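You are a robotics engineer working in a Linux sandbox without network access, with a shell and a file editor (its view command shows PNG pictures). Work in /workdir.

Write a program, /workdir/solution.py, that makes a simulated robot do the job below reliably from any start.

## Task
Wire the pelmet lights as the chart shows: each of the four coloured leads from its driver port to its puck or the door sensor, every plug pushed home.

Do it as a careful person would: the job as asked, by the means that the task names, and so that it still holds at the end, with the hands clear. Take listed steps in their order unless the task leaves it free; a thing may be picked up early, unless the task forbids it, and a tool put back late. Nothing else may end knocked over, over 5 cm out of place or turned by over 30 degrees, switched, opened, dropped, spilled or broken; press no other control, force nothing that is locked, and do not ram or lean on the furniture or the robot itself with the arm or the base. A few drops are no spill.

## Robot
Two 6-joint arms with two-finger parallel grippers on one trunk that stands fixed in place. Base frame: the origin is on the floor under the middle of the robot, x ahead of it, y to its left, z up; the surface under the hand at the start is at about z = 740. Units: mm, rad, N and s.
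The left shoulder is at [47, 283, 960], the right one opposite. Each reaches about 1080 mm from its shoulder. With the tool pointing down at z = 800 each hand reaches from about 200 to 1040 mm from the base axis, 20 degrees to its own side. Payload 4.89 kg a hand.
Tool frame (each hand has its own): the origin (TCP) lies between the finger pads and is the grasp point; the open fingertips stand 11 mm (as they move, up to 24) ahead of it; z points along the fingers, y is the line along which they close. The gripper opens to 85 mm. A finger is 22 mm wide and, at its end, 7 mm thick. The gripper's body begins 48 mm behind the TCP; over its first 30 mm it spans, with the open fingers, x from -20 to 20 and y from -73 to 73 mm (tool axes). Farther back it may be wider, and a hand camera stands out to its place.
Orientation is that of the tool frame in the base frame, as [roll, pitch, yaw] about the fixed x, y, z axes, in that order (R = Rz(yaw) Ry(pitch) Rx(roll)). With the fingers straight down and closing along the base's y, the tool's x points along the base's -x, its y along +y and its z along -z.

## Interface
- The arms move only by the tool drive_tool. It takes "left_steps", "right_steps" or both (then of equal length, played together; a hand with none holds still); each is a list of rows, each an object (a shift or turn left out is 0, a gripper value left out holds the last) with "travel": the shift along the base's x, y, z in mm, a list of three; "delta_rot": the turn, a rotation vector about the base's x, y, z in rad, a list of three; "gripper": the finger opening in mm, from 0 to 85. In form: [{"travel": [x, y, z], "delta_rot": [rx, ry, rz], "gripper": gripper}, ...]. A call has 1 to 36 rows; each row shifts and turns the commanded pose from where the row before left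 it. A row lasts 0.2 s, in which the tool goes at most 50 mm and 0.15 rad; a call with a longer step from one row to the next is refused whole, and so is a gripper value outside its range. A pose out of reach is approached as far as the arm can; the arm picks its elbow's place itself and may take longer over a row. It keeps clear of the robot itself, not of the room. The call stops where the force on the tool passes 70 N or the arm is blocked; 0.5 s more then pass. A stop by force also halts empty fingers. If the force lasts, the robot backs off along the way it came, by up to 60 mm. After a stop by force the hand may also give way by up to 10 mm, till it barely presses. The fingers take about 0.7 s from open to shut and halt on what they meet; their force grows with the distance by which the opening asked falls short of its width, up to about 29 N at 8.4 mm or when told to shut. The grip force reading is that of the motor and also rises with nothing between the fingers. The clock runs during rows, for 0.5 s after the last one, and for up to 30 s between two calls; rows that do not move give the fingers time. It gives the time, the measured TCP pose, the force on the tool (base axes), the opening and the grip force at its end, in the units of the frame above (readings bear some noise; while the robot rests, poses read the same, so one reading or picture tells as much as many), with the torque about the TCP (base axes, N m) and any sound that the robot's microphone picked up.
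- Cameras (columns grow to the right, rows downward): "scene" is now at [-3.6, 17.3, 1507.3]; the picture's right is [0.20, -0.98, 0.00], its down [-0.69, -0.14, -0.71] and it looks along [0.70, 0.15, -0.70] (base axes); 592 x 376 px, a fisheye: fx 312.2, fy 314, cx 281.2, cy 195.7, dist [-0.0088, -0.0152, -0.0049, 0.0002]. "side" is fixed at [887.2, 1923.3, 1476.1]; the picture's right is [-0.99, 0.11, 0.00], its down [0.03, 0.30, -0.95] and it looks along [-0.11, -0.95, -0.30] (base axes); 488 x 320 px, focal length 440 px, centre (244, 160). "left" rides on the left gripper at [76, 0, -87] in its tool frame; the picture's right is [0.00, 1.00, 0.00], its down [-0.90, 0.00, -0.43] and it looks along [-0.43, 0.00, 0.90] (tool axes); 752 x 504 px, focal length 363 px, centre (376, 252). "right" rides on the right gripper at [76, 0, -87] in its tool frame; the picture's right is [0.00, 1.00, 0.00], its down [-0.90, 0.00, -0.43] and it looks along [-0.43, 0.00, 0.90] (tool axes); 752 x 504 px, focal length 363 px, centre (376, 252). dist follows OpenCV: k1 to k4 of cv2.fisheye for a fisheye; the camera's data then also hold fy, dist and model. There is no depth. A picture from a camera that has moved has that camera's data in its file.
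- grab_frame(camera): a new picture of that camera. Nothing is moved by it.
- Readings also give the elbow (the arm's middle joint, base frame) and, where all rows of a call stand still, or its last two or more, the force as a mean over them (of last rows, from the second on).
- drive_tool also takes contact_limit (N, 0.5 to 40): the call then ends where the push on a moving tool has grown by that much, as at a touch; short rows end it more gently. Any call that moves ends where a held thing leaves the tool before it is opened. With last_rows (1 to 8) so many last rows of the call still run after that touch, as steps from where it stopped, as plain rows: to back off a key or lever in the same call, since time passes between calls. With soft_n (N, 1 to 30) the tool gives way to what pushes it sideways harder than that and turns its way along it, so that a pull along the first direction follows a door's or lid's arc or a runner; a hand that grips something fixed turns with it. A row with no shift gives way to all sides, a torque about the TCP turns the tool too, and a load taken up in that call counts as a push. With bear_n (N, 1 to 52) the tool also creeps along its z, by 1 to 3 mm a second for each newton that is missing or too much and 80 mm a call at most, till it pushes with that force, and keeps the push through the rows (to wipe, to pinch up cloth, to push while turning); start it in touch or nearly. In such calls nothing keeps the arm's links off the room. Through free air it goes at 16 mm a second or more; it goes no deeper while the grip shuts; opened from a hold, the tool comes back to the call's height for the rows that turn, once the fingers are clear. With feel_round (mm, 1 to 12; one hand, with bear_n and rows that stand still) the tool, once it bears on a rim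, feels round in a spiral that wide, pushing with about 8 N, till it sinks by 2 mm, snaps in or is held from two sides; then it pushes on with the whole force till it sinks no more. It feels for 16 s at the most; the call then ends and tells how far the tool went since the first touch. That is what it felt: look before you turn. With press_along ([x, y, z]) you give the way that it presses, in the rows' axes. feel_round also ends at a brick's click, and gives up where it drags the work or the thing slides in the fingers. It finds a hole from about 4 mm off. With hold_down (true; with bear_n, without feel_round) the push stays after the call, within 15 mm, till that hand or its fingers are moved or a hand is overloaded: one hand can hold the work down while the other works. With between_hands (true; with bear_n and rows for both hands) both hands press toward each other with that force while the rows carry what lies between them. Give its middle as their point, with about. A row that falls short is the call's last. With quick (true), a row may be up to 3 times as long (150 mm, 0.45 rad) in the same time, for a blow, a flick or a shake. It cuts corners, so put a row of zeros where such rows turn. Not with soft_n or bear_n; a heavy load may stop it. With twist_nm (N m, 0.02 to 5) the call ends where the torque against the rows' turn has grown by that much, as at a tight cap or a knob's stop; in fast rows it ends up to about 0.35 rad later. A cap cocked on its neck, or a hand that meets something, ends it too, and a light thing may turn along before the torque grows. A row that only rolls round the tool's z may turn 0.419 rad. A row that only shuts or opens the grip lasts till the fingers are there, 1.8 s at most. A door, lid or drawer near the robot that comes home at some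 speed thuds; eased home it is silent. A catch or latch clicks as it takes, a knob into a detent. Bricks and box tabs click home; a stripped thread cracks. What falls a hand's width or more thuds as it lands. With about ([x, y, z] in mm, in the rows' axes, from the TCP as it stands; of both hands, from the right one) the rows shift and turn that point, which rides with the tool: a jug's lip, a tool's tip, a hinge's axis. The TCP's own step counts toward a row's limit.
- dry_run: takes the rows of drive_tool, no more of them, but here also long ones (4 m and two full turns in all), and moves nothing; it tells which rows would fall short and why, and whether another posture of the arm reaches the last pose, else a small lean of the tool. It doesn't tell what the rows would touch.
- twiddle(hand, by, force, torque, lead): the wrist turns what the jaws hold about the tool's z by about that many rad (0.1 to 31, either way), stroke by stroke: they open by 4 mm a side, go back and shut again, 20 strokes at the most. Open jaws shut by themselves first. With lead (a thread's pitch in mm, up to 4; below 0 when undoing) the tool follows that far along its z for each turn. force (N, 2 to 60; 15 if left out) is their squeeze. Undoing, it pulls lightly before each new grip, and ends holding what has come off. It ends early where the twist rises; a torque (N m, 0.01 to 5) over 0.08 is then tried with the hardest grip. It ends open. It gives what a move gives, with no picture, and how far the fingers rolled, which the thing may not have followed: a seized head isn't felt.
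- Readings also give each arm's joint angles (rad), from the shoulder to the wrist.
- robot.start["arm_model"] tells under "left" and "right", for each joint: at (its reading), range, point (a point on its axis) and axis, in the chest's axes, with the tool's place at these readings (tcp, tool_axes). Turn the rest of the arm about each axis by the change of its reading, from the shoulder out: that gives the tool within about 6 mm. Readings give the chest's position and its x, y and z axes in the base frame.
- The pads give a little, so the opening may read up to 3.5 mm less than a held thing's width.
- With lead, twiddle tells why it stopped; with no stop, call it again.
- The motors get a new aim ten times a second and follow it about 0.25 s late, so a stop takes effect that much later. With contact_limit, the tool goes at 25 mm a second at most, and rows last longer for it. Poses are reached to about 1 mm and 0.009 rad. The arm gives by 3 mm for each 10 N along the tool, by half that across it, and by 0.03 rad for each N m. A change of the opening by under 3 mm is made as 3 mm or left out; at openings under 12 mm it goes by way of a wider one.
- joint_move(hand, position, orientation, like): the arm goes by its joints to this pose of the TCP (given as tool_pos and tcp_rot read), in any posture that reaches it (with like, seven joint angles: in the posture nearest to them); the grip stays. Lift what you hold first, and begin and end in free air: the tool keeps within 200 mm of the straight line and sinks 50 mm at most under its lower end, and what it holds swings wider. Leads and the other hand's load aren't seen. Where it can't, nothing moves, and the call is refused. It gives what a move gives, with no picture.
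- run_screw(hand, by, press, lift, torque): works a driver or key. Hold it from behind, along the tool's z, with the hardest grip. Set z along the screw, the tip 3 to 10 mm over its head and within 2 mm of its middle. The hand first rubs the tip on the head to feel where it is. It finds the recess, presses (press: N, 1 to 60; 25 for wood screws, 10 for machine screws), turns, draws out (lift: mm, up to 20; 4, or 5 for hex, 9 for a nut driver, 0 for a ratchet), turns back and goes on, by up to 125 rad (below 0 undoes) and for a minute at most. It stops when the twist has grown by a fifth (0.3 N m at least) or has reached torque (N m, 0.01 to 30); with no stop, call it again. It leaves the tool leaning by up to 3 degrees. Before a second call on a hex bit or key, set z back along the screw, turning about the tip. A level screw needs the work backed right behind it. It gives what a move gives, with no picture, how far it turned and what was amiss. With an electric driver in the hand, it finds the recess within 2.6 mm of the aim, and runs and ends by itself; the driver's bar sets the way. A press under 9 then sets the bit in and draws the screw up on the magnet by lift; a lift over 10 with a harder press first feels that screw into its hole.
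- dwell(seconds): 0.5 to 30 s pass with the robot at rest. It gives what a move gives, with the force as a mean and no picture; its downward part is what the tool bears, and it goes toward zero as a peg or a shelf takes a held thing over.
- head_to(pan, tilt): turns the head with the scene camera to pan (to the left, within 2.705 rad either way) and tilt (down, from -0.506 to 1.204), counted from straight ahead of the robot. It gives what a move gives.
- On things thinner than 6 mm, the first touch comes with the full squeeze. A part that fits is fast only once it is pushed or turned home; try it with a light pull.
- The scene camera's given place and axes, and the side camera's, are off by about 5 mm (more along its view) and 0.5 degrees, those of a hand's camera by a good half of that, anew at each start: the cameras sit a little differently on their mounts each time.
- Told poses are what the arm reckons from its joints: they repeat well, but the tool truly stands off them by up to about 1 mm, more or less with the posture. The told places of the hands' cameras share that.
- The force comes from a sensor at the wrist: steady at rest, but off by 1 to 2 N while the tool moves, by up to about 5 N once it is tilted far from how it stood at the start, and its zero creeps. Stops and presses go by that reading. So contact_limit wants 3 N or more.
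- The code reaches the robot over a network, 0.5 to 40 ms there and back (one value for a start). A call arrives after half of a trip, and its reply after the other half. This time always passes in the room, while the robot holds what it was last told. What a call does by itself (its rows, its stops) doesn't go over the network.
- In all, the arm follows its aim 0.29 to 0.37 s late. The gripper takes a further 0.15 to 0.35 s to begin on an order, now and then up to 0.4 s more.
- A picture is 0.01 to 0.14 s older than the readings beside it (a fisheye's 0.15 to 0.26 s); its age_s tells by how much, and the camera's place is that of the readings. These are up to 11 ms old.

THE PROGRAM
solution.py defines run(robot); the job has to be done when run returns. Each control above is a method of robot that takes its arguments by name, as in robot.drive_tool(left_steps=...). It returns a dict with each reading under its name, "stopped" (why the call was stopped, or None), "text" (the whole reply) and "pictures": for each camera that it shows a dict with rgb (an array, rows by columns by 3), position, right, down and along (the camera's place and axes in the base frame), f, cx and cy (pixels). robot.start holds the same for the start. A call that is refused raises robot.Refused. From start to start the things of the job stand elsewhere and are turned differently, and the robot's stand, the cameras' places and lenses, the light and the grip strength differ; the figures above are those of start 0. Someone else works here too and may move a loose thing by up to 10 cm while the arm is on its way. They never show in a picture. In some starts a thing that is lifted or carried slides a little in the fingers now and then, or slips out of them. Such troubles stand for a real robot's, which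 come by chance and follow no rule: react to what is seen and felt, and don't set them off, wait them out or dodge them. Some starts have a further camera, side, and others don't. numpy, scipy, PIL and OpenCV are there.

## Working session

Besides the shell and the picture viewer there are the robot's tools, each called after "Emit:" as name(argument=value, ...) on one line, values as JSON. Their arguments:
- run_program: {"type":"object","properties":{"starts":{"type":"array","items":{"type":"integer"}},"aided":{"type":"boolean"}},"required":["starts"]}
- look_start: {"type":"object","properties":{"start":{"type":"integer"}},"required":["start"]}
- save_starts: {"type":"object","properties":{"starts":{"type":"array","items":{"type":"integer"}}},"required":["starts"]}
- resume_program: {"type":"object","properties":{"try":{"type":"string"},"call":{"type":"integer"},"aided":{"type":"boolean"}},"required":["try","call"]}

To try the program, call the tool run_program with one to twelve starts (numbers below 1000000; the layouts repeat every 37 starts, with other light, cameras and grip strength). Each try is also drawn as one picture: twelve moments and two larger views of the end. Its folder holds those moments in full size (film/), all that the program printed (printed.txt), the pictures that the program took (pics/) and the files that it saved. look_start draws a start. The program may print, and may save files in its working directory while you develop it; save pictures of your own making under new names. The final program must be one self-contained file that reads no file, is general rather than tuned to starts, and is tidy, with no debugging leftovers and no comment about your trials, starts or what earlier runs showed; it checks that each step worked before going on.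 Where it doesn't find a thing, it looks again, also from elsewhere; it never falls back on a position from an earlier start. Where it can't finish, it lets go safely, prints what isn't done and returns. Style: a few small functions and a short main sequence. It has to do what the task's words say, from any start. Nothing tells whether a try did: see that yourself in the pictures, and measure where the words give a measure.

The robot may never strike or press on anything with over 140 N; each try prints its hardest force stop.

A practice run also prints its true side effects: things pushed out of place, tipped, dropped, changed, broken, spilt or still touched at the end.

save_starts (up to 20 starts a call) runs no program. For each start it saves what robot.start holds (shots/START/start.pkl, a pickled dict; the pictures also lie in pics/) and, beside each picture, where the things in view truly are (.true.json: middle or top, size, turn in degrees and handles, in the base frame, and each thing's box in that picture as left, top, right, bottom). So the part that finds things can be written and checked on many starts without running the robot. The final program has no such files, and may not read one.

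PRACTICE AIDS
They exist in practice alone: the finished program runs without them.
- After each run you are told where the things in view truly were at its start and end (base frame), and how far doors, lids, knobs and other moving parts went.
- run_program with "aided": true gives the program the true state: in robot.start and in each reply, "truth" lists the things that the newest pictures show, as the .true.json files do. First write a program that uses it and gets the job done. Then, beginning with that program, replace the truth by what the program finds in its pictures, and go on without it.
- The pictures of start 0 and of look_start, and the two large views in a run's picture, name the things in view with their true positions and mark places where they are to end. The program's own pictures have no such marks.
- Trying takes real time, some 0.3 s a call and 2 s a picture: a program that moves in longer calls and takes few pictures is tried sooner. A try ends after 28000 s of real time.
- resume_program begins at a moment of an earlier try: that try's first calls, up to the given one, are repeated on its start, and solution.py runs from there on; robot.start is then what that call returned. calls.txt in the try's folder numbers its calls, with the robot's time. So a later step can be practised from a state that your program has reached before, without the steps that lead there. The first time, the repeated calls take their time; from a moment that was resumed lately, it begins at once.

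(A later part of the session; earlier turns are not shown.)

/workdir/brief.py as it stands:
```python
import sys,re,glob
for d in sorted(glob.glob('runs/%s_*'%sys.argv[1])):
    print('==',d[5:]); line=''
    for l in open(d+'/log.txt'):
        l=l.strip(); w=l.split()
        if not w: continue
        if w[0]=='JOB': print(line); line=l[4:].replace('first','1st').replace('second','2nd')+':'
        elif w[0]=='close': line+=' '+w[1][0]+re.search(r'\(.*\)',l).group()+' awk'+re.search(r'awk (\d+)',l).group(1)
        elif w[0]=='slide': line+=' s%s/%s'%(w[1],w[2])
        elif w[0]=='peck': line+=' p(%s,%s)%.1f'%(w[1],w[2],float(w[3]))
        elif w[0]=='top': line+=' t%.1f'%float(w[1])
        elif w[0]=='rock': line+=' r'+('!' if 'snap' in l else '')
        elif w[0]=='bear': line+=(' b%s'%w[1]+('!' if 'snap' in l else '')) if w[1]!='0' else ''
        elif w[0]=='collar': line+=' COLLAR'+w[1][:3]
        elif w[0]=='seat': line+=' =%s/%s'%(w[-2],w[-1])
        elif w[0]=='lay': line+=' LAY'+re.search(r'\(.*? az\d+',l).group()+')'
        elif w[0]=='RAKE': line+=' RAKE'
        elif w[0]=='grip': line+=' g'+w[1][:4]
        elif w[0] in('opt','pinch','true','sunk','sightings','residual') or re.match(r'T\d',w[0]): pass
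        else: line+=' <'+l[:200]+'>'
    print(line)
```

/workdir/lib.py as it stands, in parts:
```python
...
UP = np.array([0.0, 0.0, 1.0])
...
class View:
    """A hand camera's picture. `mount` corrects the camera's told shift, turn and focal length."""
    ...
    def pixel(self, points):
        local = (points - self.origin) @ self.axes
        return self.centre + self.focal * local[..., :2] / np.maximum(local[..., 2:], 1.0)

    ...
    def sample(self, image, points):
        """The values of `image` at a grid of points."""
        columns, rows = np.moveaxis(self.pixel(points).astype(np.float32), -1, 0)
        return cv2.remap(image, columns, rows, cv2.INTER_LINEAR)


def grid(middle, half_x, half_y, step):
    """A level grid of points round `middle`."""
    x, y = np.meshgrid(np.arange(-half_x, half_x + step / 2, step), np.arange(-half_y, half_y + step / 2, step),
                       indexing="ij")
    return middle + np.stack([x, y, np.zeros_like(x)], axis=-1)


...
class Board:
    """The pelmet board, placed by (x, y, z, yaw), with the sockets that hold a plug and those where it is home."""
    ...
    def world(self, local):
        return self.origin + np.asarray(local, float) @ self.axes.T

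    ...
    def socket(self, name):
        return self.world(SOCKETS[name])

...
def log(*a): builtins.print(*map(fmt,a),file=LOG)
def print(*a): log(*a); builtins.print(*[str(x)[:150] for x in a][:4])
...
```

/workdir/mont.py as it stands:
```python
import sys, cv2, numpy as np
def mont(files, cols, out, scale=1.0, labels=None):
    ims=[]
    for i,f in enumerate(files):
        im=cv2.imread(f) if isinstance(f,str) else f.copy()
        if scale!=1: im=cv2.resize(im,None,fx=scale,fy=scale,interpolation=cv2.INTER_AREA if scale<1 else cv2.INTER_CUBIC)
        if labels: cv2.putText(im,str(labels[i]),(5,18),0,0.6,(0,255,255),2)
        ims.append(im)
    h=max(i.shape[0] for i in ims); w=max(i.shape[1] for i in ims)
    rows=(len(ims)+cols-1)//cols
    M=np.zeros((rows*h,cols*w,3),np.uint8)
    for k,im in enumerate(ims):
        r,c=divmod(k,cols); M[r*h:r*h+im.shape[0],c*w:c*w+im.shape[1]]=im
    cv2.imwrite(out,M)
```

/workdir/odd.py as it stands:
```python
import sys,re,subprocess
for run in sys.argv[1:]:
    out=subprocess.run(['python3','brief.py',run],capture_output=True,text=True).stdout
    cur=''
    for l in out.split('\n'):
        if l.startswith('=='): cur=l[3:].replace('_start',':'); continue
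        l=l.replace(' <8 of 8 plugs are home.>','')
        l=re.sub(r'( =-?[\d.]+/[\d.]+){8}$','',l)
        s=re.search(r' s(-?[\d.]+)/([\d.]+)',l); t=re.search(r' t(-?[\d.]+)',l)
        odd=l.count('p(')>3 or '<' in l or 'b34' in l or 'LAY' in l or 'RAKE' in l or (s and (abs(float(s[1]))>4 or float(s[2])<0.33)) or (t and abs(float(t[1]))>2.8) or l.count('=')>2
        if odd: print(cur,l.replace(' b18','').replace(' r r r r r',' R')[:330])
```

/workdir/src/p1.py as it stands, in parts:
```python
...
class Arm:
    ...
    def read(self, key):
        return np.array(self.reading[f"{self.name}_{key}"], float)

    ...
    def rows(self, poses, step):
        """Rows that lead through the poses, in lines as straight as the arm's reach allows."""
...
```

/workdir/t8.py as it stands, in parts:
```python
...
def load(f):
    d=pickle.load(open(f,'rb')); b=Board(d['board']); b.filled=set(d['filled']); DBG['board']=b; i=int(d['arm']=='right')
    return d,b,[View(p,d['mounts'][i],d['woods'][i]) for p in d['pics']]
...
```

Emit:
run_program(starts=[113,122,115,121,128,129,130,136,139,145], aided=true)

```text
start 113: the program ran to its end; ended at 934 s after 531 calls; force stops 0; side effects: none; picture: runs/028_start113/film.png
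truly, at the start (base frame, mm): blue lighting lead middle [733.0, -220.0, 743.0]; blue lead plug middle [745.0, -54.0, 746.0], turned -2.0 degrees; blue lead plug middle [727.0, -386.0, 746.0], turned 177.0 degrees; green lighting lead middle [722.0, 157.0, 743.0]; green lead plug middle [707.0, -9.0, 746.0], turned 176.0 degrees; green lead plug middle [729.0, 322.0, 746.0], turned -4.0 degrees; black lighting lead middle [617.0, 57.0, 743.0]; black lead plug middle [612.0, -109.0, 746.0], turned 180.0 degrees; black lead plug middle [614.0, 223.0, 746.0], turned 0.0 degrees; red lighting lead middle [686.0, -254.0, 743.0]; red lead plug middle [712.0, -87.0, 746.0], turned -10.0 degrees; red lead plug middle [653.0, -419.0, 746.0], turned 170.0 degrees
truly, at the end (base frame, mm): blue lighting lead middle [815.0, 121.0, 840.0]; blue lead plug middle [803.0, 0.0, 800.0], turned -78.0 degrees; green lighting lead middle [830.0, 25.0, 837.0]; green lead plug middle [803.0, -40.0, 801.0], turned -172.0 degrees; green lead plug middle [774.0, 110.0, 790.0], turned -139.0 degrees; black lighting lead middle [813.0, -141.0, 826.0]; black lead plug middle [775.0, -230.0, 790.0], turned -74.0 degrees; black lead plug middle [803.0, -80.0, 800.0], turned 3.0 degrees; red lighting lead middle [805.0, -228.0, 854.0]; red lead plug middle [803.0, -120.0, 798.0], turned -80.0 degrees; red lead plug middle [774.0, -340.0, 788.0], turned -56.0 degrees
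INJECT drop at [-124. -219.  221.] row 17/56
Setback: the red plug slipped out of the fingers
INJECT drop at [-75.  81.  94.] row 5/52
Setback: the green plug slipped out of the fingers
INJECT drop at [ -85. -189.   94.] row 11/19
Setback: the black plug slipped out of the fingers
8 of 8 plugs are home.

start 122: the program ran to its end; ended at 982 s after 592 calls; force stops 0; side effects: none; picture: runs/028_start122/film.png
truly, at the start (base frame, mm): blue lighting lead middle [794.0, -278.0, 743.0]; blue lead plug middle [744.0, -116.0, 746.0], turned 22.0 degrees; blue lead plug middle [860.0, -430.0, 746.0], turned -157.0 degrees; green lighting lead middle [832.0, 179.0, 743.0]; green lead plug middle [834.0, 12.0, 746.0], turned -179.0 degrees; green lead plug middle [828.0, 344.0, 746.0], turned 1.0 degrees; black lighting lead middle [710.0, 119.0, 743.0]; black lead plug middle [712.0, -48.0, 746.0], turned -178.0 degrees; black lead plug middle [699.0, 284.0, 746.0], turned 2.0 degrees; red lighting lead middle [833.0, -346.0, 744.0]; red lead plug middle [808.0, -177.0, 746.0], turned 13.0 degrees; red lead plug middle [892.0, -504.0, 746.0], turned -162.0 degrees
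truly, at the end (base frame, mm): blue lighting lead middle [913.0, 106.0, 838.0]; blue lead plug middle [903.0, 0.0, 800.0], turned 14.0 degrees; green lighting lead middle [910.0, 11.0, 827.0]; green lead plug middle [903.0, -40.0, 800.0], turned -178.0 degrees; green lead plug middle [874.0, 110.0, 790.0], turned -124.0 degrees; black lighting lead middle [928.0, -171.0, 847.0]; black lead plug middle [874.0, -230.0, 790.0], turned -174.0 degrees; black lead plug middle [903.0, -80.0, 800.0], turned -104.0 degrees; red lighting lead middle [883.0, -228.0, 834.0]; red lead plug middle [903.0, -120.0, 798.0], turned -56.0 degrees
INJECT drop at [-124. -245.  190.] row 41/60
Setback: the red plug slipped out of the fingers
INJECT drop at [ -89. -227.   78.] row 5/18
Setback: the red plug slipped out of the fingers
INJECT drop at [-104.  244.   87.] row 8/17
Setback: the blue plug slipped out of the fingers
8 of 8 plugs are home.

start 115: the program ran to its end; ended at 1143 s after 644 calls; force stops 0; side effects: none; picture: runs/028_start115/film.png
truly, at the start (base frame, mm): blue lighting lead middle [717.0, -257.0, 743.0]; blue lead plug middle [698.0, -92.0, 746.0], turned 5.0 degrees; blue lead plug middle [728.0, -423.0, 746.0], turned -175.0 degrees; green lighting lead middle [828.0, 229.0, 743.0]; green lead plug middle [789.0, 67.0, 746.0], turned 166.0 degrees; green lead plug middle [869.0, 390.0, 746.0], turned -14.0 degrees; black lighting lead middle [749.0, 66.0, 743.0]; black lead plug middle [748.0, -101.0, 746.0], turned 179.0 degrees; black lead plug middle [753.0, 231.0, 746.0], turned -1.0 degrees; red lighting lead middle [772.0, -172.0, 743.0]; red lead plug middle [768.0, -3.0, 746.0], turned 0.0 degrees; red lead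 plug middle [768.0, -340.0, 746.0], turned -180.0 degrees
truly, at the end (base frame, mm): blue lighting lead middle [915.0, 102.0, 832.0]; blue lead plug middle [903.0, 0.0, 800.0], turned 178.0 degrees; green lighting lead middle [925.0, 20.0, 826.0]; green lead plug middle [904.0, -41.0, 800.0], turned 176.0 degrees; green lead plug middle [874.0, 109.0, 790.0], turned -117.0 degrees; black lighting lead middle [910.0, -168.0, 833.0]; black lead plug middle [874.0, -230.0, 790.0], turned 58.0 degrees; black lead plug middle [903.0, -80.0, 801.0], turned -124.0 degrees; red lighting lead middle [905.0, -228.0, 845.0]; red lead plug middle [903.0, -120.0, 799.0], turned -104.0 degrees
INJECT drop at [-101. -288.  112.] row 48/52
Setback: the red plug slipped out of the fingers
INJECT drop at [-126.   59.  174.] row 13/57
Setback: the black plug slipped out of the fingers
INJECT drop at [-125.  146.  237.] row 18/59
Setback: the black plug slipped out of the fingers
Setback: the black plug is no longer where it was seen
8 of 8 plugs are home.

start 121: the program ran to its end; ended at 984 s after 596 calls; force stops 0; side effects: none; picture: runs/028_start121/film.png
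truly, at the start (base frame, mm): blue lighting lead middle [793.0, -129.0, 743.0]; blue lead plug middle [740.0, 29.0, 746.0], turned 17.0 degrees; blue lead plug middle [838.0, -289.0, 746.0], turned -163.0 degrees; green lighting lead middle [816.0, 366.0, 743.0]; green lead plug middle [769.0, 208.0, 746.0], turned -171.0 degrees; green lead plug middle [881.0, 521.0, 746.0], turned -20.0 degrees; black lighting lead middle [777.0, 279.0, 743.0]; black lead plug middle [771.0, 112.0, 746.0], turned 179.0 degrees; black lead plug middle [775.0, 445.0, 746.0], turned -1.0 degrees; red lighting lead middle [720.0, -44.0, 743.0]; red lead plug middle [711.0, 126.0, 746.0], turned 10.0 degrees; red lead plug middle [768.0, -206.0, 746.0], turned -170.0 degrees
truly, at the end (base frame, mm): blue lighting lead middle [911.0, 274.0, 829.0]; blue lead plug middle [903.0, 150.0, 800.0], turned -32.0 degrees; green lighting lead middle [924.0, 167.0, 853.0]; green lead plug middle [903.0, 110.0, 800.0], turned -163.0 degrees; green lead plug middle [875.0, 260.0, 790.0], turned 5.0 degrees; black lighting lead middle [896.0, -1.0, 808.0]; black lead plug middle [874.0, -80.0, 790.0], turned -53.0 degrees; black lead plug middle [904.0, 70.0, 801.0], turned -6.0 degrees; red lighting lead middle [915.0, -80.0, 844.0]; red lead plug middle [903.0, 30.0, 798.0], turned 13.0 degrees
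INJECT drop at [-138. -104.   77.] row 5/17
Setback: the red plug slipped out of the fingers
INJECT drop at [-132.  -98.   57.] row 2/17
Setback: the red plug slipped out of the fingers
INJECT drop at [-146. -115.   75.] row 4/17
Setback: the red plug slipped out of the fingers
8 of 8 plugs are home.

start 128: the program ran to its end; ended at 2072 s after 1334 calls; force stops 0; side effects: none; picture: runs/028_start128/film.png
truly, at the start (base frame, mm): blue lighting lead middle [771.0, -332.0, 743.0]; blue lead plug middle [730.0, -171.0, 746.0], turned 13.0 degrees; blue lead plug middle [805.0, -495.0, 746.0], turned -167.0 degrees; green lighting lead middle [664.0, 138.0, 744.0]; green lead plug middle [652.0, -28.0, 746.0], turned 178.0 degrees; green lead plug middle [672.0, 304.0, 746.0], turned -13.0 degrees; black lighting lead middle [681.0, 248.0, 743.0]; black lead plug middle [704.0, 83.0, 746.0], turned -172.0 degrees; black lead plug middle [651.0, 411.0, 746.0], turned 8.0 degrees; red lighting lead middle [727.0, -264.0, 744.0]; red lead plug middle [746.0, -97.0, 746.0], turned 164.0 degrees; red lead plug middle [660.0, -423.0, 746.0], turned 165.0 degrees
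truly, at the end (base frame, mm): blue lighting lead middle [828.0, 148.0, 831.0]; blue lead plug middle [853.0, 49.0, 800.0], turned 101.0 degrees; green lighting lead middle [879.0, 76.0, 833.0]; green lead plug middle [853.0, 10.0, 801.0], turned 98.0 degrees; green lead plug middle [824.0, 160.0, 790.0], turned 65.0 degrees; black lighting lead middle [852.0, -108.0, 807.0]; black lead plug middle [824.0, -181.0, 790.0], turned -58.0 degrees; black lead plug middle [853.0, -30.0, 800.0], turned -1.0 degrees; red lighting lead middle [857.0, -194.0, 821.0]; red lead plug middle [853.0, -70.0, 798.0], turned 173.0 degrees
INJECT drop at [-126.   14.  148.] row 38/54
Setback: the green plug slipped out of the fingers
INJECT drop at [-125.  212.  195.] row 15/64
Setback: the black plug slipped out of the fingers
INJECT drop at [-125. -286.  304.] row 23/79
Setback: the blue plug slipped out of the fingers
MOVE FAILED right from [824.4 -69.9 816.5   3.1  -1. ]
Setback: the right hand did not get where it was sent
MOVE FAILED right from [824.1 -69.2 818.3   3.1  -1. ]
Setback: the right hand did not get where it was sent
MOVE FAILED right from [824.1 -69.1 818.3   3.1  -1. ]
Setback: the right hand did not get where it was sent
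MOVE FAILED right from [824.2 -69.  818.3   3.1  -1. ]
Setback: the right hand did not get where it was sent
MOVE FAILED right from [824.2 -69.5 818.5   3.1  -1. ]
Setback: the right hand did not get where it was sent
MOVE FAILED right from [823.9 -69.1 817.8   3.1  -1. ]
Setback: the right hand did not get where it was sent
MOVE FAILED right from [823.9 -68.5 818.2   3.1  -1. ]
Setback: the right hand did not get where it was sent
MOVE FAILED right from [824.1 -68.9 818.4   3.1  -1. ]
Setback: the right hand did not get where it was sent
MOVE FAILED right from [824.3 -69.1 818.1   3.1  -1. ]
Setback: the right hand did not get where it was sent
MOVE FAILED right from [824.2 -68.8 818.5   3.1  -1. ]
Setback: the right hand did not get where it was sent
MOVE FAILED right from [824.3 -68.5 818.    3.1  -1. ]
Setback: the right hand did not get where it was sent
MOVE FAILED right from [825.3 -69.1 818.4   3.1  -1. ]
Setback: the right hand did not get where it was sent
MOVE FAILED right from [824.2 -69.2 818.    3.1  -1. ]
Setback: the right hand did not get where it was sent
MOVE FAILED right from [823.8 -68.5 817.7   3.1  -1. ]
Setback: the right hand did not get where it was sent
MOVE FAILED right from [824.3 -69.  818.3   3.1  -1. ]
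Setback: the right hand did not get where it was sent
MOVE FAILED right from [824.1 -68.9 817.9   3.1  -1. ]
Setback: the right hand did not get where it was sent
MOVE FAILED right from [824.2 -68.9 818.3   3.1  -1. ]
Setback: the right hand did not get where it was sent
8 of 8 plugs are home.

start 129: the program ran to its end; ended at 1629 s after 1005 calls; force stops 0; side effects: loom red flex a on the floor; loom red flex b on the floor; picture: runs/028_start129/film.png
truly, at the start (base frame, mm): blue lighting lead middle [748.0, -235.0, 743.0]; blue lead plug middle [695.0, -77.0, 746.0], turned 17.0 degrees; blue lead plug middle [793.0, -395.0, 746.0], turned -163.0 degrees; green lighting lead middle [752.0, 102.0, 743.0]; green lead plug middle [783.0, -62.0, 746.0], turned -169.0 degrees; green lead plug middle [720.0, 265.0, 746.0], turned 11.0 degrees; black lighting lead middle [787.0, 194.0, 748.0]; black lead plug middle [785.0, 29.0, 746.0], turned -179.0 degrees; black lead plug middle [776.0, 361.0, 746.0], turned 2.0 degrees; red lighting lead middle [663.0, -277.0, 743.0]; red lead plug middle [655.0, -108.0, 746.0], turned 1.0 degrees; red lead plug middle [663.0, -445.0, 746.0], turned -179.0 degrees
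truly, at the end (base frame, mm): blue lighting lead middle [869.0, 120.0, 838.0]; blue lead plug middle [825.0, 220.0, 790.0], turned -11.0 degrees; blue lead plug middle [853.0, 0.0, 800.0], turned -43.0 degrees; green lighting lead middle [871.0, 57.0, 844.0]; green lead plug middle [853.0, -40.0, 800.0], turned -34.0 degrees; green lead plug middle [824.0, 110.0, 791.0], turned 7.0 degrees; black lighting lead middle [839.0, -164.0, 811.0]; black lead plug middle [852.0, -80.0, 801.0], turned 18.0 degrees; red lighting lead middle [623.0, -328.0, 11.0]; red lead plug middle [765.0, -267.0, 6.0], turned 154.0 degrees; red lead plug middle [472.0, -399.0, 6.0], turned -65.0 degrees
INJECT drop at [-125. -205.  272.] row 27/53
Setback: the red plug slipped out of the fingers
INJECT drop at [-107.   -5.  115.] row 67/74
Setback: the black plug slipped out of the fingers
INJECT drop at [-86.   6.  89.] row 10/20
Setback: the black plug slipped out of the fingers
Setback: no loose plug was found
Setback: no loose plug was found
Setback: no loose plug was found
Setback: no loose plug was found
Setback: no loose plug was found
Setback: no loose plug was found
Setback: no loose plug was found
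Setback: no loose plug was found
Setback: no loose plug was found
Setback: no loose plug was found
Setback: no loose plug was found
Setback: no loose plug was found
Setback: no loose plug was found
Setback: no loose plug was found
Setback: no loose plug was found
Setback: no loose plug was found
Setback: no loose plug was found
Setback: no loose plug was found
Setback: no loose plug was found
Not done: no red plug has clicked home in door port.
Not done: no red plug has clicked home in door sensor.
6 of 8 plugs are home.

start 130: the program ran to its end; ended at 1498 s after 886 calls; force stops 0; side effects: loom red flex a on the floor; loom red flex b on the floor; picture: runs/028_start130/film.png
truly, at the start (base frame, mm): blue lighting lead middle [765.0, -315.0, 743.0]; blue lead plug middle [785.0, -148.0, 746.0], turned 2.0 degrees; blue lead plug middle [798.0, -480.0, 746.0], turned -178.0 degrees; green lighting lead middle [776.0, 242.0, 743.0]; green lead plug middle [746.0, 77.0, 746.0], turned 164.0 degrees; green lead plug middle [837.0, 397.0, 746.0], turned -16.0 degrees; black lighting lead middle [682.0, 122.0, 743.0]; black lead plug middle [691.0, -44.0, 746.0], turned -175.0 degrees; black lead plug middle [665.0, 287.0, 746.0], turned 4.0 degrees; red lighting lead middle [760.0, -166.0, 743.0]; red lead plug middle [762.0, 3.0, 746.0], turned -2.0 degrees; red lead plug middle [751.0, -334.0, 746.0], turned 179.0 degrees; lighting chart middle [1066.0, -125.0, 873.0], turned -81.0 degrees
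truly, at the end (base frame, mm): blue lighting lead middle [731.0, 84.0, 797.0]; blue lead plug middle [675.0, 141.0, 746.0], turned 106.0 degrees; blue lead plug middle [852.0, 50.0, 801.0], turned 177.0 degrees; green lighting lead middle [844.0, 57.0, 856.0]; green lead plug middle [853.0, 9.0, 800.0], turned -170.0 degrees; green lead plug middle [825.0, 160.0, 790.0], turned -56.0 degrees; black lighting lead middle [880.0, -96.0, 832.0]; black lead plug middle [824.0, -180.0, 790.0], turned -47.0 degrees; black lead plug middle [853.0, -30.0, 800.0], turned 0.0 degrees; red lighting lead middle [651.0, -34.0, 7.0]; red lead plug middle [541.0, 28.0, 6.0], turned -149.0 degrees; red lead plug middle [671.0, 54.0, 6.0], turned -148.0 degrees
INJECT drop at [-125.  171.  305.] row 25/64
Setback: the green plug slipped out of the fingers
Setback: the blue plug is no longer where it was seen
Setback: the blue plug is no longer where it was seen
Setback: the blue plug is no longer where it was seen
Setback: the blue plug is no longer where it was seen
Setback: the blue plug is no longer where it was seen
Setback: the blue plug is no longer where it was seen
Setback: the grip missed
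Setback: the left hand cannot take the blue plug to a clear place
Setback: the left hand cannot take the blue plug to a clear place
Setback: the left hand cannot take the blue plug to a clear place
Setback: the left hand cannot take the blue plug to a clear place
Setback: the left hand cannot take the blue plug to a clear place
Setback: the left hand cannot take the blue plug to a clear place
Setback: the left hand cannot take the blue plug to a clear place
Setback: the left hand cannot take the blue plug to a clear place
Setback: the left hand cannot take the blue plug to a clear place
Setback: the left hand cannot take the blue plug to a clear place
Setback: the left hand cannot take the blue plug to a clear place
Not done: no red plug has clicked home in door port.
Not done: no red plug has clicked home in door sensor.
Not done: no blue plug has clicked home in puck 1.
5 of 8 plugs are home.

start 136: the program ran to its end; ended at 1041 s after 644 calls; force stops 0; side effects: none; picture: runs/028_start136/film.png
truly, at the start (base frame, mm): blue lighting lead middle [812.0, -433.0, 743.0]; blue lead plug middle [833.0, -269.0, 746.0], turned -6.0 degrees; blue lead plug middle [780.0, -596.0, 746.0], turned 171.0 degrees; green lighting lead middle [812.0, 73.0, 744.0]; green lead plug middle [783.0, -91.0, 746.0], turned -9.0 degrees; green lead plug middle [830.0, 236.0, 746.0], turned 175.0 degrees; black lighting lead middle [772.0, 108.0, 744.0]; black lead plug middle [829.0, -47.0, 747.0], turned -139.0 degrees; black lead plug middle [708.0, 259.0, 746.0], turned 20.0 degrees; red lighting lead middle [802.0, -336.0, 744.0]; red lead plug middle [799.0, -166.0, 746.0], turned 0.0 degrees; red lead plug middle [797.0, -505.0, 747.0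], turned -157.0 degrees
truly, at the end (base frame, mm): blue lighting lead middle [911.0, 51.0, 832.0]; blue lead plug middle [903.0, -50.0, 800.0], turned -177.0 degrees; green lighting lead middle [916.0, -13.0, 826.0]; green lead plug middle [904.0, -90.0, 800.0], turned 74.0 degrees; green lead plug middle [874.0, 60.0, 790.0], turned -169.0 degrees; black lighting lead middle [894.0, -188.0, 805.0]; black lead plug middle [875.0, -280.0, 790.0], turned -47.0 degrees; black lead plug middle [902.0, -130.0, 802.0], turned -1.0 degrees; red lighting lead middle [915.0, -275.0, 840.0]; red lead plug middle [903.0, -170.0, 798.0], turned -11.0 degrees
INJECT drop at [ -97. -464.   83.] row 4/79
Setback: the blue plug slipped out of the fingers
INJECT drop at [-84. 265.  94.] row 12/19
Setback: the blue plug slipped out of the fingers
INJECT drop at [-44. 262.  63.] row 2/16
Setback: the blue plug slipped out of the fingers
Setback: there is no room to get at the blue lead
8 of 8 plugs are home.

start 139: the program ran to its end; ended at 847 s after 503 calls; force stops 0; side effects: none; picture: runs/028_start139/film.png
truly, at the start (base frame, mm): blue lighting lead middle [769.0, -367.0, 743.0]; blue lead plug middle [762.0, -200.0, 746.0], turned 4.0 degrees; blue lead plug middle [786.0, -532.0, 746.0], turned -176.0 degrees; green lighting lead middle [735.0, 74.0, 743.0]; green lead plug middle [745.0, -93.0, 746.0], turned -175.0 degrees; green lead plug middle [717.0, 239.0, 746.0], turned 4.0 degrees; black lighting lead middle [746.0, 193.0, 743.0]; black lead plug middle [721.0, 29.0, 746.0], turned -53.0 degrees; black lead plug middle [761.0, 358.0, 746.0], turned -7.0 degrees; red lighting lead middle [801.0, -293.0, 743.0]; red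 lead plug middle [803.0, -125.0, 746.0], turned -2.0 degrees; red lead plug middle [790.0, -461.0, 746.0], turned 178.0 degrees
truly, at the end (base frame, mm): blue lighting lead middle [913.0, 108.0, 838.0]; blue lead plug middle [903.0, 0.0, 801.0], turned 177.0 degrees; green lighting lead middle [924.0, 20.0, 830.0]; green lead plug middle [903.0, -40.0, 800.0], turned 178.0 degrees; green lead plug middle [873.0, 109.0, 791.0], turned -122.0 degrees; black lighting lead middle [904.0, -133.0, 820.0]; black lead plug middle [873.0, -230.0, 790.0], turned -33.0 degrees; black lead plug middle [904.0, -80.0, 801.0], turned -2.0 degrees; red lighting lead middle [912.0, -223.0, 838.0]; red lead plug middle [903.0, -120.0, 798.0], turned 5.0 degrees
INJECT drop at [ -86. -182.  101.] row 15/20
Setback: the black plug slipped out of the fingers
INJECT drop at [ -97. -189.   87.] row 7/16
Setback: the black plug slipped out of the fingers
INJECT drop at [ -91. -183.   90.] row 9/17
Setback: the black plug slipped out of the fingers
8 of 8 plugs are home.

start 145: the program ran to its end; ended at 1662 s after 1001 calls; force stops 0; side effects: loom black flex a on the floor; loom black flex b on the floor; picture: runs/028_start145/film.png
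truly, at the start (base frame, mm): blue lighting lead middle [708.0, -202.0, 743.0]; blue lead plug middle [702.0, -36.0, 746.0], turned 1.0 degrees; blue lead plug middle [707.0, -369.0, 746.0], turned -179.0 degrees; green lighting lead middle [764.0, 214.0, 743.0]; green lead plug middle [753.0, 47.0, 746.0], turned 177.0 degrees; green lead plug middle [768.0, 379.0, 746.0], turned -2.0 degrees; black lighting lead middle [793.0, 347.0, 746.0]; black lead plug middle [795.0, 180.0, 746.0], turned 178.0 degrees; red lighting lead middle [769.0, -162.0, 743.0]; red lead plug middle [788.0, 6.0, 746.0], turned -8.0 degrees; red lead plug middle [741.0, -328.0, 746.0], turned 172.0 degrees
truly, at the end (base frame, mm): blue lighting lead middle [866.0, 201.0, 828.0]; green lighting lead middle [874.0, 149.0, 854.0]; black lighting lead middle [536.0, 50.0, 15.0]; black lead plug middle [393.0, 128.0, 6.0], turned -112.0 degrees; black lead plug middle [661.0, -41.0, 6.0], turned 87.0 degrees; red lighting lead middle [861.0, -143.0, 839.0]; red lead plug middle [853.0, -20.0, 798.0], turned -162.0 degrees
INJECT drop at [-126.   55.  190.] row 34/53
Setback: the green plug slipped out of the fingers
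INJECT drop at [-96.  -3.  73.] row 3/17
Setback: the green plug slipped out of the fingers
INJECT drop at [-125.  311.  271.] row 20/77
Setback: the black plug slipped out of the fingers
Setback: no loose plug was found
Setback: no loose plug was found
Setback: no loose plug was found
Setback: no loose plug was found
Setback: no loose plug was found
Setback: no loose plug was found
Setback: no loose plug was found
Setback: no loose plug was found
Setback: no loose plug was found
Setback: no loose plug was found
Setback: no loose plug was found
Setback: the black plug is no longer where it was seen
Setback: the black plug is no longer where it was seen
Setback: no loose plug was found
Setback: no loose plug was found
Setback: no loose plug was found
Setback: no loose plug was found
Setback: no loose plug was found
Setback: no loose plug was found
Setback: no loose plug was found
Setback: the black plug is no longer where it was seen
Not done: no black plug has clicked home in port 3.
Not done: no black plug has clicked home in puck 3.
6 of 8 plugs are home.
```

```bash
cd /workdir && python3 odd.py 028 | grep -v 'awk0 g12.. <INJECT' | cut -c1-260
```

```text
028:113 blue puck 1 1st: r(-28.6,6.8,6.4 az88 p0 m0.93) awk300 RAKE t0.5
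028:115 red door sensor 2nd: r(-123.3,-259.9,6.5 az217 p0 m0.96) awk0 g12.4 t-2.2 p(0,0)-0.1 p(2,0)-0.2 p(-2,0)-0.1 p(4,0)-4.0 R =4.50/0.99 COLLAR6.8 b24! =1.25/0.99
028:115 blue puck 1 2nd: l(-66.8,262.6,6.5 az109 p0 m0.93) awk18 LAY(-150.0,201.2,6.5 az167) g12.4
028:115 black puck 3 1st: r(20.1,-277.7,93.2 az283 p-11 m0.11) awk0 <Setback: the black plug is no longer where it was seen>
028:115 black port 3 1st: l(-88.1,303.1,6.5 az133 p0 m0.67) awk26 LAY(-120.0,323.1,6.5 az90) g12.4
028:115 black puck 3 2nd: r(-79.1,-218.3,6.5 az271 p0 m0.92) awk0 g12.0 t-1.6 p(0,0)-0.2 p(2,0)-0.2 p(-2,0)-0.1 p(4,0)-2.9 R =1.75/0.94 COLLAR6.0 b24! =-0.50/0.86
028:115 green port 2 1st: l(-83.4,127.2,6.5 az259 p0 m0.85) awk300 LAY(-120.0,47.2,6.5 az270) g12.4
028:121 red door port 2nd: r(-149.9,-72.3,9.2 az151 p-2 m0.91) awk200 LAY(-160.0,-117.6,5.6 az160) g2.40
028:121 red door port 2nd: r(-141.7,-96.1,5.6 az173 p0 m0.95) awk20 g11.9 <INJECT drop at [-132.  -98.   57.] row 2/17> <Setback: the red plug slipped out of the fingers>
028:121 red door port 2nd: r(-139.6,-95.2,5.6 az174 p0 m0.92) awk39 LAY(-160.0,-117.6,5.6 az160) g11.9
028:121 red door port 2nd: r(-144.5,-105.8,5.6 az179 p0 m0.94) awk0 g11.9 t-1.0 p(0,0)-3.4 R =3.25/0.90 COLLAR6.5 b24 b24 R b34 r! =0.00/0.95
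028:121 blue port 1 2nd: l(-77.2,86.8,5.6 az243 p0 m0.89) awk24 LAY(-160.0,117.6,5.6 az199) g2.40
028:121 green port 2 2nd: l(-117.2,-46.9,5.6 az223 p0 m0.88) awk0 g12.4 t2.9 p(0,0)-2.6! =0.50/0.95
028:122 blue port 1 1st: r(-19.9,-363.1,6.5 az291 p0 m0.88) awk300 RAKE t0.2
028:122 blue puck 1 2nd: l(-83.4,243.8,6.5 az128 p0 m0.91) awk33 LAY(-120.0,232.6,6.5 az157) g12.1
028:122 green port 2 1st: l(-40.8,70.6,6.5 az270 p0 m0.90) awk300 LAY(-120.0,50.6,6.5 az270) g3.10
028:128 green port 2 1st: r(-157.3,-33.5,5.4 az345 p0 m0.89) awk300 LAY(-120.0,-53.5,5.4 az270) g12.2
028:128 blue puck 1 2nd: l(-55.4,194.6,5.4 az88 p0 m0.94) awk300 LAY(-120.0,232.6,5.4 az157) g3.10
028:128 blue puck 1 2nd: l(-81.8,246.3,5.4 az100 p0 m0.91) awk0 g12.2 t-2.1 p(0,0)-2.5 R =3.75/0.63 COLLAR6.8 b24! =0.75/0.77 =1.00/0.78 =0.25/0.73 =-0.25/0.91 =1.00/0.85 =1.00/0.94 =-0.75/0.89 =5.00/0.67 COLLAR6.5 b24 R b34 R b46 b46 b46 R <MOVE FAILED right 
028:129 black port 3 2nd: r(-66.1,-3.7,6.1 az85 p0 m0.92) awk101 LAY(-100.0,34.9,6.1 az142) g2.50
028:129 black port 3 2nd: r(-86.6,37.0,6.1 az112 p0 m0.87) awk0 g11.9 <INJECT drop at [-86.   6.  89.] row 10/20> <Setback: the black plug slipped out of the fingers>
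028:129 blue puck 1 1st: l(-130.1,-15.2,6.1 az106 p0 m0.93) awk7 LAY(-120.0,34.8,6.1 az90) g12.2
028:129 green port 2 2nd: l(-85.7,-15.9,6.1 az241 p0 m0.92) awk0 g11.9 t1.2 p(0,0)-2.8! =-0.75/0.85 <Setback: no loose plug was found> <Setback: no loose plug was found> <Setback: no loose plug was found> <Setback: no loose plug was found> <Setback: no loose p
028:130 blue puck 1 2nd: l(17.9,62.5,77.2 az345 p-0 m0.20) awk300 <Setback: the blue plug is no longer where it was seen>
028:130 blue puck 1 2nd: l(18.2,62.4,77.3 az347 p-0 m0.19) awk300 <Setback: the blue plug is no longer where it was seen>
028:130 blue puck 1 2nd: l(26.8,69.9,69.2 az275 p0 m0.24) awk3 <Setback: the blue plug is no longer where it was seen>
028:130 blue puck 1 2nd: l(26.5,69.4,69.8 az274 p1 m0.23) awk300 <Setback: the blue plug is no longer where it was seen>
028:130 blue puck 1 2nd: l(17.7,61.9,77.6 az347 p-0 m0.20) awk300 <Setback: the blue plug is no longer where it was seen>
028:130 blue puck 1 2nd: l(18.0,62.3,76.8 az345 p-0 m0.19) awk300 <Setback: the blue plug is no longer where it was seen>
028:130 blue puck 1 2nd: l(-94.6,125.9,6.3 az283 p0 m0.80) awk0 g2.80 <Setback: the grip missed>
028:130 blue puck 1 2nd: l(-35.3,154.6,6.3 az301 p0 m0.94) awk300 <Setback: the left hand cannot take the blue plug to a clear place>
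028:130 blue puck 1 2nd: l(-35.7,154.7,6.3 az302 p0 m0.94) awk300 RAKE t0.5
028:130 blue puck 1 2nd: l(-80.9,165.2,6.3 az330 p0 m0.93) awk300 <Setback: the left hand cannot take the blue plug to a clear place>
028:130 blue puck 1 2nd: l(-81.1,165.3,6.3 az330 p0 m0.92) awk300 <Setback: the left hand cannot take the blue plug to a clear place>
028:130 blue puck 1 2nd: l(-80.7,165.4,6.3 az329 p0 m0.93) awk300 RAKE t-2.7
028:130 blue puck 1 2nd: l(-79.9,165.6,6.3 az338 p0 m0.93) awk300 <Setback: the left hand cannot take the blue plug to a clear place>
028:130 blue puck 1 2nd: l(-79.5,165.4,6.3 az338 p0 m0.94) awk300 <Setback: the left hand cannot take the blue plug to a clear place>
028:130 blue puck 1 2nd: l(-79.9,165.5,6.3 az338 p0 m0.93) awk300 RAKE t0.4
028:130 blue puck 1 2nd: l(-128.1,169.8,6.3 az1 p0 m0.92) awk300 <Setback: the left hand cannot take the blue plug to a clear place>
028:130 blue puck 1 2nd: l(-128.0,169.8,6.3 az2 p0 m0.93) awk300 <Setback: the left hand cannot take the blue plug to a clear place>
028:130 blue puck 1 2nd: l(-128.0,169.7,6.3 az2 p0 m0.92) awk300 RAKE t0.8
028:130 blue puck 1 2nd: l(-144.5,169.8,6.3 az16 p0 m0.92) awk300 <Setback: the left hand cannot take the blue plug to a clear place>
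028:130 blue puck 1 2nd: l(-144.6,169.7,6.3 az16 p0 m0.92) awk300 <Setback: the left hand cannot take the blue plug to a clear place>
028:130 blue puck 1 2nd: l(-144.4,169.9,6.3 az16 p0 m0.93) awk300 RAKE t0.8
028:130 blue puck 1 2nd: l(-149.9,161.1,6.3 az18 p0 m0.92) awk300 <Setback: the left hand cannot take the blue plug to a clear place>
028:130 blue puck 1 2nd: l(-150.0,161.0,6.3 az18 p0 m0.92) awk300 <Setback: the left hand cannot take the blue plug to a clear place>
028:130 blue puck 1 2nd: l(-149.7,161.1,6.3 az18 p0 m0.92) awk300 RAKE t0.6 <Not done: no red plug has clicked home in door port.> <Not done: no red plug has clicked home in door sensor.> <Not done: no blue plug has clicked home in puck 1.> <5 of 8 plugs are h
028:136 red door sensor 2nd: r(-59.7,-241.9,5.8 az237 p0 m0.97) awk19 LAY(-120.0,-232.6,5.8 az204) g12.5
028:136 blue puck 1 2nd: l(-40.9,262.3,10.3 az135 p-19 m0.96) awk300 <Setback: there is no room to get at the blue lead>
028:136 blue puck 1 2nd: l(-40.8,262.0,9.9 az136 p-17 m0.97) awk300 LAY(-150.0,201.2,5.8 az168) g3.20
028:136 black port 3 1st: l(-164.4,370.3,5.8 az107 p0 m0.78) awk0 g12.5 t-1.6 p(0,0)-3.0 R =1.75/0.92 COLLAR7.1 b24 b24 R b34 R b46 b46 r r! =1.00/0.94
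028:136 green puck 2 1st: l(-29.1,317.3,5.8 az85 p0 m0.89) awk300 LAY(-120.0,337.3,5.8 az90) g2.80
028:145 black port 3 1st: l(64.1,604.9,8.2 az155 p-27 m0.20) awk0 <Setback: the black plug is no longer where it was seen>
028:145 black port 3 1st: l(78.2,606.5,6.6 az3 p0 m0.25) awk300 <Setback: the black plug is no longer where it was seen> <Setback: no loose plug was found> <Setback: no loose plug was found> <Setback: no loose plug was found> <Setback: no loose plug was found>
028:145 black port 3 1st: l(-11.3,607.2,9.0 az6 p-10 m0.20) awk300 <Setback: the black plug is no longer where it was seen> <Not done: no black plug has clicked home in port 3.> <Not done: no black plug has clicked home in puck 3.> <6 of 8 plugs are home.>
```

```bash
cd /workdir; grep -n -m1 -A42 'seat door port 5.00' runs/028_start128/log.txt | cut -c1-330 | grep -v rock | head -24; grep 'seat door port' runs/028_start128/log.txt | tr '\n' ' ' | cut -c1-400; echo; python3 brief.py 028 | awk '/== 028_start130/,/== 028_start136/' | head -11 | cut -c1-170; grep '^T' runs/028_start130/log.txt | head -8 | sed 's/,6\.[0-9] / /g; s/ p-\?[0-9]* m[0-9.]*//g' | cut -c1-260
```

```text
216:seat door port 5.00 0.67
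217-collar 6.50
218-bear 24 839.50 25.30 
224-bear 34 834.30 34.80 
230-bear 46 825.40 42.80 
231-bear 46 823.50 43.60 
232-bear 46 822.80 43.80 
238-bear 0 816.10 1.70 
239-MOVE FAILED right from [824.4 -69.9 816.5   3.1  -1. ] via [[784.4 -70.2 831.5   3.1  -1. ]] [True] at [797.1 -70.4 831.    3.1  -1. ] [0.4 1.  0.  1.6 3.6 1.9 0.2] [2.6 4.4 1.3] None []
240-Setback: the right hand did not get where it was sent
241-seat puck 1 0.75 0.82
242-seat puck 2 0.25 0.75
243-seat port 1 -0.25 0.90
244-seat port 2 0.75 0.82
245-seat door sensor 0.75 0.92
246-seat puck 3 -0.50 0.92
247-seat door port 4.00 0.77
248-collar 6.80
249-bear 24 838.00 26.30 
250-bear 24 838.00 23.10 
256-bear 34 833.20 34.10 
seat door port 0.25 0.88 seat door port 5.00 0.67 seat door port 4.00 0.77 seat door port 3.75 0.76 seat door port 4.00 0.72 seat door port 3.75 0.67 seat door port 4.00 0.73 seat door port 4.00 0.70 seat door port 4.25 0.66 seat door port 4.25 0.67 seat door port 4.00 0.66 seat door port 4.25 0.71 seat door port 4.25 0.69 seat door port 4.50 0.68 seat door port 4.25 0.69 seat door port 4.25 0.71 

== 028_start130

green puck 2 1st: l(12.0,406.9,6.3 az72 p0 m0.90) awk0 g12.4 <INJECT drop at [-125.  171.  305.] row 25/64> <Setback: the green plug slipped out of the fingers>
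blue port 1 1st: r(-25.1,-470.4,6.3 az273 p0 m0.88) awk0 g12.4 t-0.6 p(0,0)0.1 p(2,0)-2.7 b18 b18 r r r r r =2.00/0.91 COLLAR5.3 b24! =1.00/0.64
black port 3 1st: l(-159.4,296.5,6.3 az93 p0 m0.90) awk0 g12.4 t1.1 p(0,0)-3.5 b18 b18 b18! =-0.50/0.85
black puck 3 2nd: r(-93.3,-210.2,6.3 az233 p0 m0.88) awk0 g12.4 t-2.1 p(0,0)-2.6 b18 b18 b18! =-0.50/0.90
blue puck 1 2nd: l(17.9,62.5,77.2 az345 p-0 m0.20) awk300 <Setback: the blue plug is no longer where it was seen>
blue puck 1 2nd: l(18.2,62.4,77.3 az347 p-0 m0.19) awk300 <Setback: the blue plug is no longer where it was seen>
blue puck 1 2nd: l(26.8,69.9,69.2 az275 p0 m0.24) awk3 <Setback: the blue plug is no longer where it was seen>
blue puck 1 2nd: l(26.5,69.4,69.8 az274 p1 m0.23) awk300 <Setback: the blue plug is no longer where it was seen>
blue puck 1 2nd: l(17.7,61.9,77.6 az347 p-0 m0.20) awk300 <Setback: the blue plug is no longer where it was seen>
T76 [red(-73.2,-322.9 az268) red(-62.1,8.3 az88) black(-133.4,-33.2 az274) black(-159.6,296.9 az94) blue(-38.7,-138.8 az91) green(-78.7,86.9 az255) blue(-25.5,-471.0 az274) green(12.3,406.9 az72)]
T140 [red(-73.4,-322.8 az268) red(-62.3,9.0 az88) black(-132.8,-34.1 az274) blue(-38.6,-138.7 az91) green(-65.5,114.6 az151) black(-159.5,297.2 az94) green(-142.4,106.9 az55) blue(-25.6,-471.4 az274)]
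T252 [black(-133.0,-36.0 az274) red(-54.6,37.8,7.9 az312) black(-159.4,296.9 az94) green(-56.3,128.2 az149) green(-145.6,98.4,5.7 az248)]
T275 [red(-54.9,40.3,10.0 az314) green(-56.8,129.1,7.6 az146)]
T299 [red(-55.2,38.8 az313) black(-133.1,-33.7 az274) green(-56.7,128.3 az150) black(-159.3,296.8 az94) green(-144.1,104.0,15.6 az257)]
T373 [red(-57.7,54.3,9.9 az330) black(-93.3,-210.2 az234) green(-56.5,129.1,8.0 az145) green(-181.4,150.4 az76)]
T442 [red(-58.0,54.8,11.1 az331) green(-56.4,128.9,8.8 az145) green(-181.6,148.9 az76)]
T460 [red(-57.5,55.1,11.0 az332) green(-57.0,129.4 az147) blue(26.6,70.0,84.7 az305)]
```

```bash
cd /workdir && python3 - <<'E'
from lib import *
import glob
from mont import mont
fs=sorted(glob.glob('runs/028_start130/k*_survey.pkl'))
def top(pkl,mid,half,k=0):
    d=pickle.load(open(pkl,'rb')); b=Board(d['board']); i=int(d['arm']=='right')
    v=View(d['pics'][k],d['mounts'][i]); g=grid(b.world(mid),*half,1.0)
    return v.sample(v.rgb,g)[::-1,::-1,::-1].copy()
ims=[np.hstack([top(fs[2*n],(-95,270,3),(145,270)),top(fs[2*n+1],(-95,-270,3),(145,270))]) for n in (0,1,2)]
mont(ims,1,'viz/a.png',1.0,['0','1','2'])
fs=sorted(glob.glob('runs/028_start128/k*_seat.pkl'))
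out=[]
for f in fs:
    d=pickle.load(open(f,'rb'))
    if d['extra']=='door port':
        b=Board(d['board']); v=View(d['pics'][0],d['mounts'][1]); c=v.pixel(b.socket('door port')+15*UP).astype(int)
        im=v.rgb[...,::-1].copy()
        for z in (0,27): cv2.circle(im,tuple(v.pixel(b.socket('door port')+z*UP).round().astype(int).tolist()),1,(0,255,255),-1)
        out.append(cv2.resize(im[max(c[1]-70,0):c[1]+70,c[0]-70:c[0]+70][::-1,::-1],(350,350),interpolation=cv2.INTER_CUBIC))
cv2.imwrite('viz/b.png',np.hstack(out[:3]))
E
```

```text
(no output)
```

View /workdir/viz/a.png

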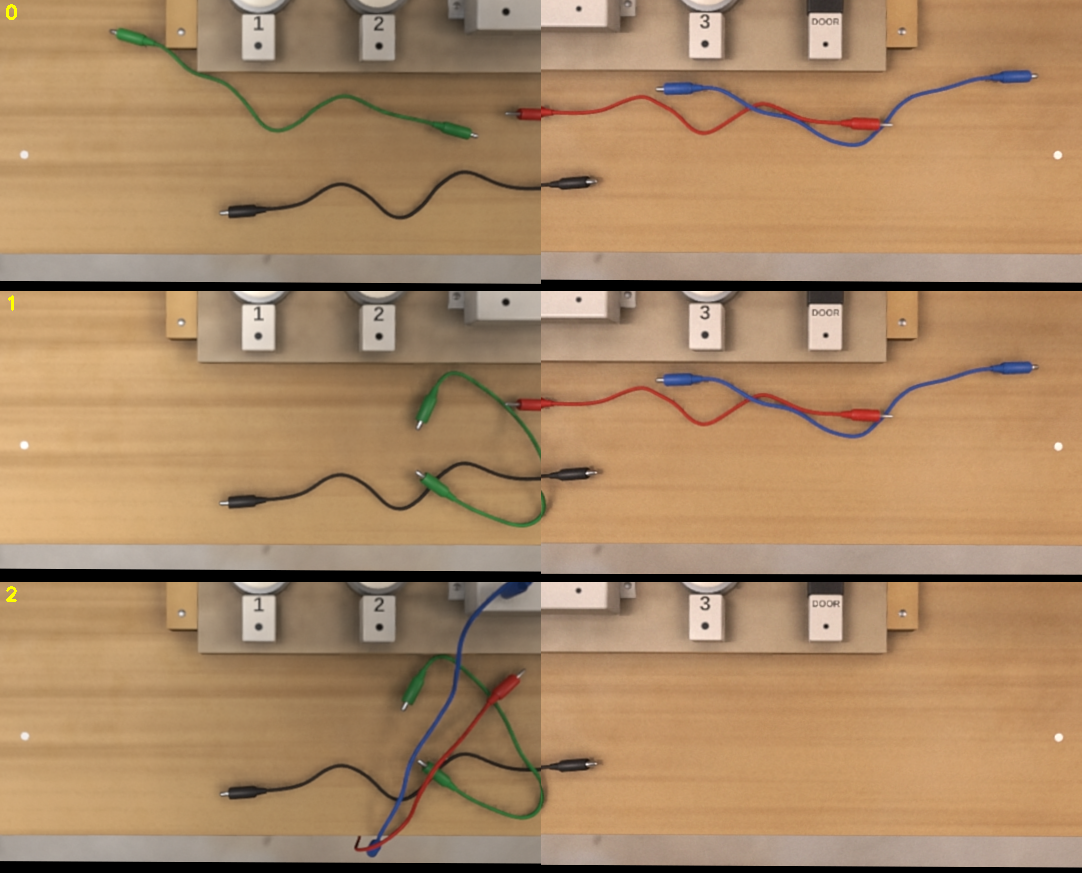

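View /workdir/viz/b.png

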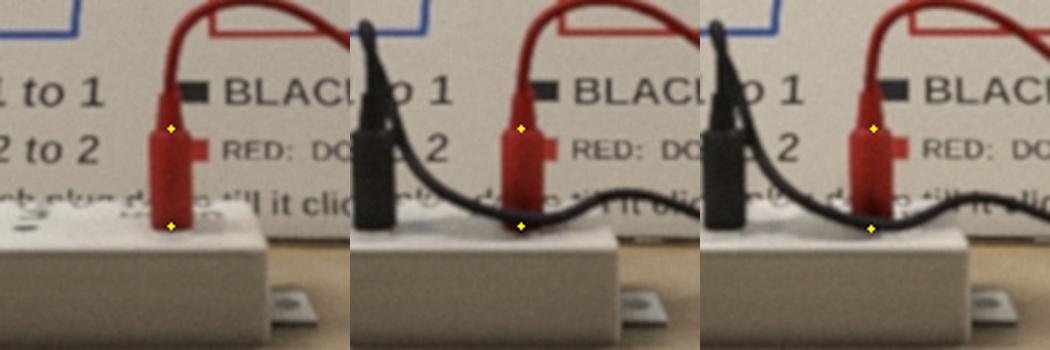

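```bash
cd /workdir && cat > drag.py <<'E'
import glob,re,sys,numpy as np
def plugs(l): return [(c,float(u),float(v),float(a)) for c,u,v,a in re.findall(r'(\w+)\((-?[\d.]+),(-?[\d.]+),[\d.-]+ az(\d+)',l)]
n=0;rows=[]
for f in sorted(sum([glob.glob('runs/%s_*/log.txt'%r) for r in sys.argv[1:]],[])):
    L=open(f).read().split('\n'); T=[i for i,l in enumerate(L) if re.match(r'T\d',l)]
    for k,(a,b) in enumerate(zip(T,T[1:])):
        seg=L[a:b]; job=[l for l in seg if l.startswith('JOB')]
        if not job or 'first' not in job[0] or any('INJECT' in l for l in seg) or not any(l.startswith('peck') for l in seg): continue
        col=job[0].split()[1]; n+=1; A,B=plugs(L[a]),plugs(L[b]); worst=(0,'')
        for c,u,v,az in A:
            if c==col: continue
            d=min([np.hypot(u-q[1],v-q[2]) for q in B if q[0]==c] or [999])
            worst=max(worst,(d,c))
        me=plugs([l for l in seg if l.startswith('close')][0])[0]
        top=[l.split()[-1] for l in seg if l.startswith('opt '+col)][0]
        rows.append((worst[0],f[5:-8].replace('_start',':'),k,col,me[1:3],worst[1],top))
d=np.array([r[0] for r in rows]); print(n,[(t,int((d>t).sum())) for t in (5,20,50,100,200)])
for r in sorted(rows,key=lambda r:-r[0]):
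    if r[0]>30: print(int(r[0]),*r[1:])
E
python3 drag.py 022 023 024 025 028
```

```text
195 [(5, 23), (20, 15), (50, 9), (100, 8), (200, 6)]
999 028:130 20 green (-56.5, 129.2) red False
371 023:56 5 blue (-24.1, -470.8) red False
361 028:130 1 blue (-25.1, -470.4) red False
337 024:71 4 green (-70.8, 7.2) black False
336 022:49 2 blue (-58.7, -457.8) black True
333 024:68 0 blue (-198.0, 7.1) green True
148 022:50 1 green (-84.9, 382.4) black False
144 025:87 7 green (-84.0, 381.6) black False
59 028:130 4 black (-159.4, 296.5) green False
40 025:99 7 black (-164.8, 370.5) green False
35 022:62 3 black (-165.8, 369.1) green False
35 023:62 5 black (-165.4, 369.4) green False
32 028:136 10 black (-164.4, 370.3) green False
```

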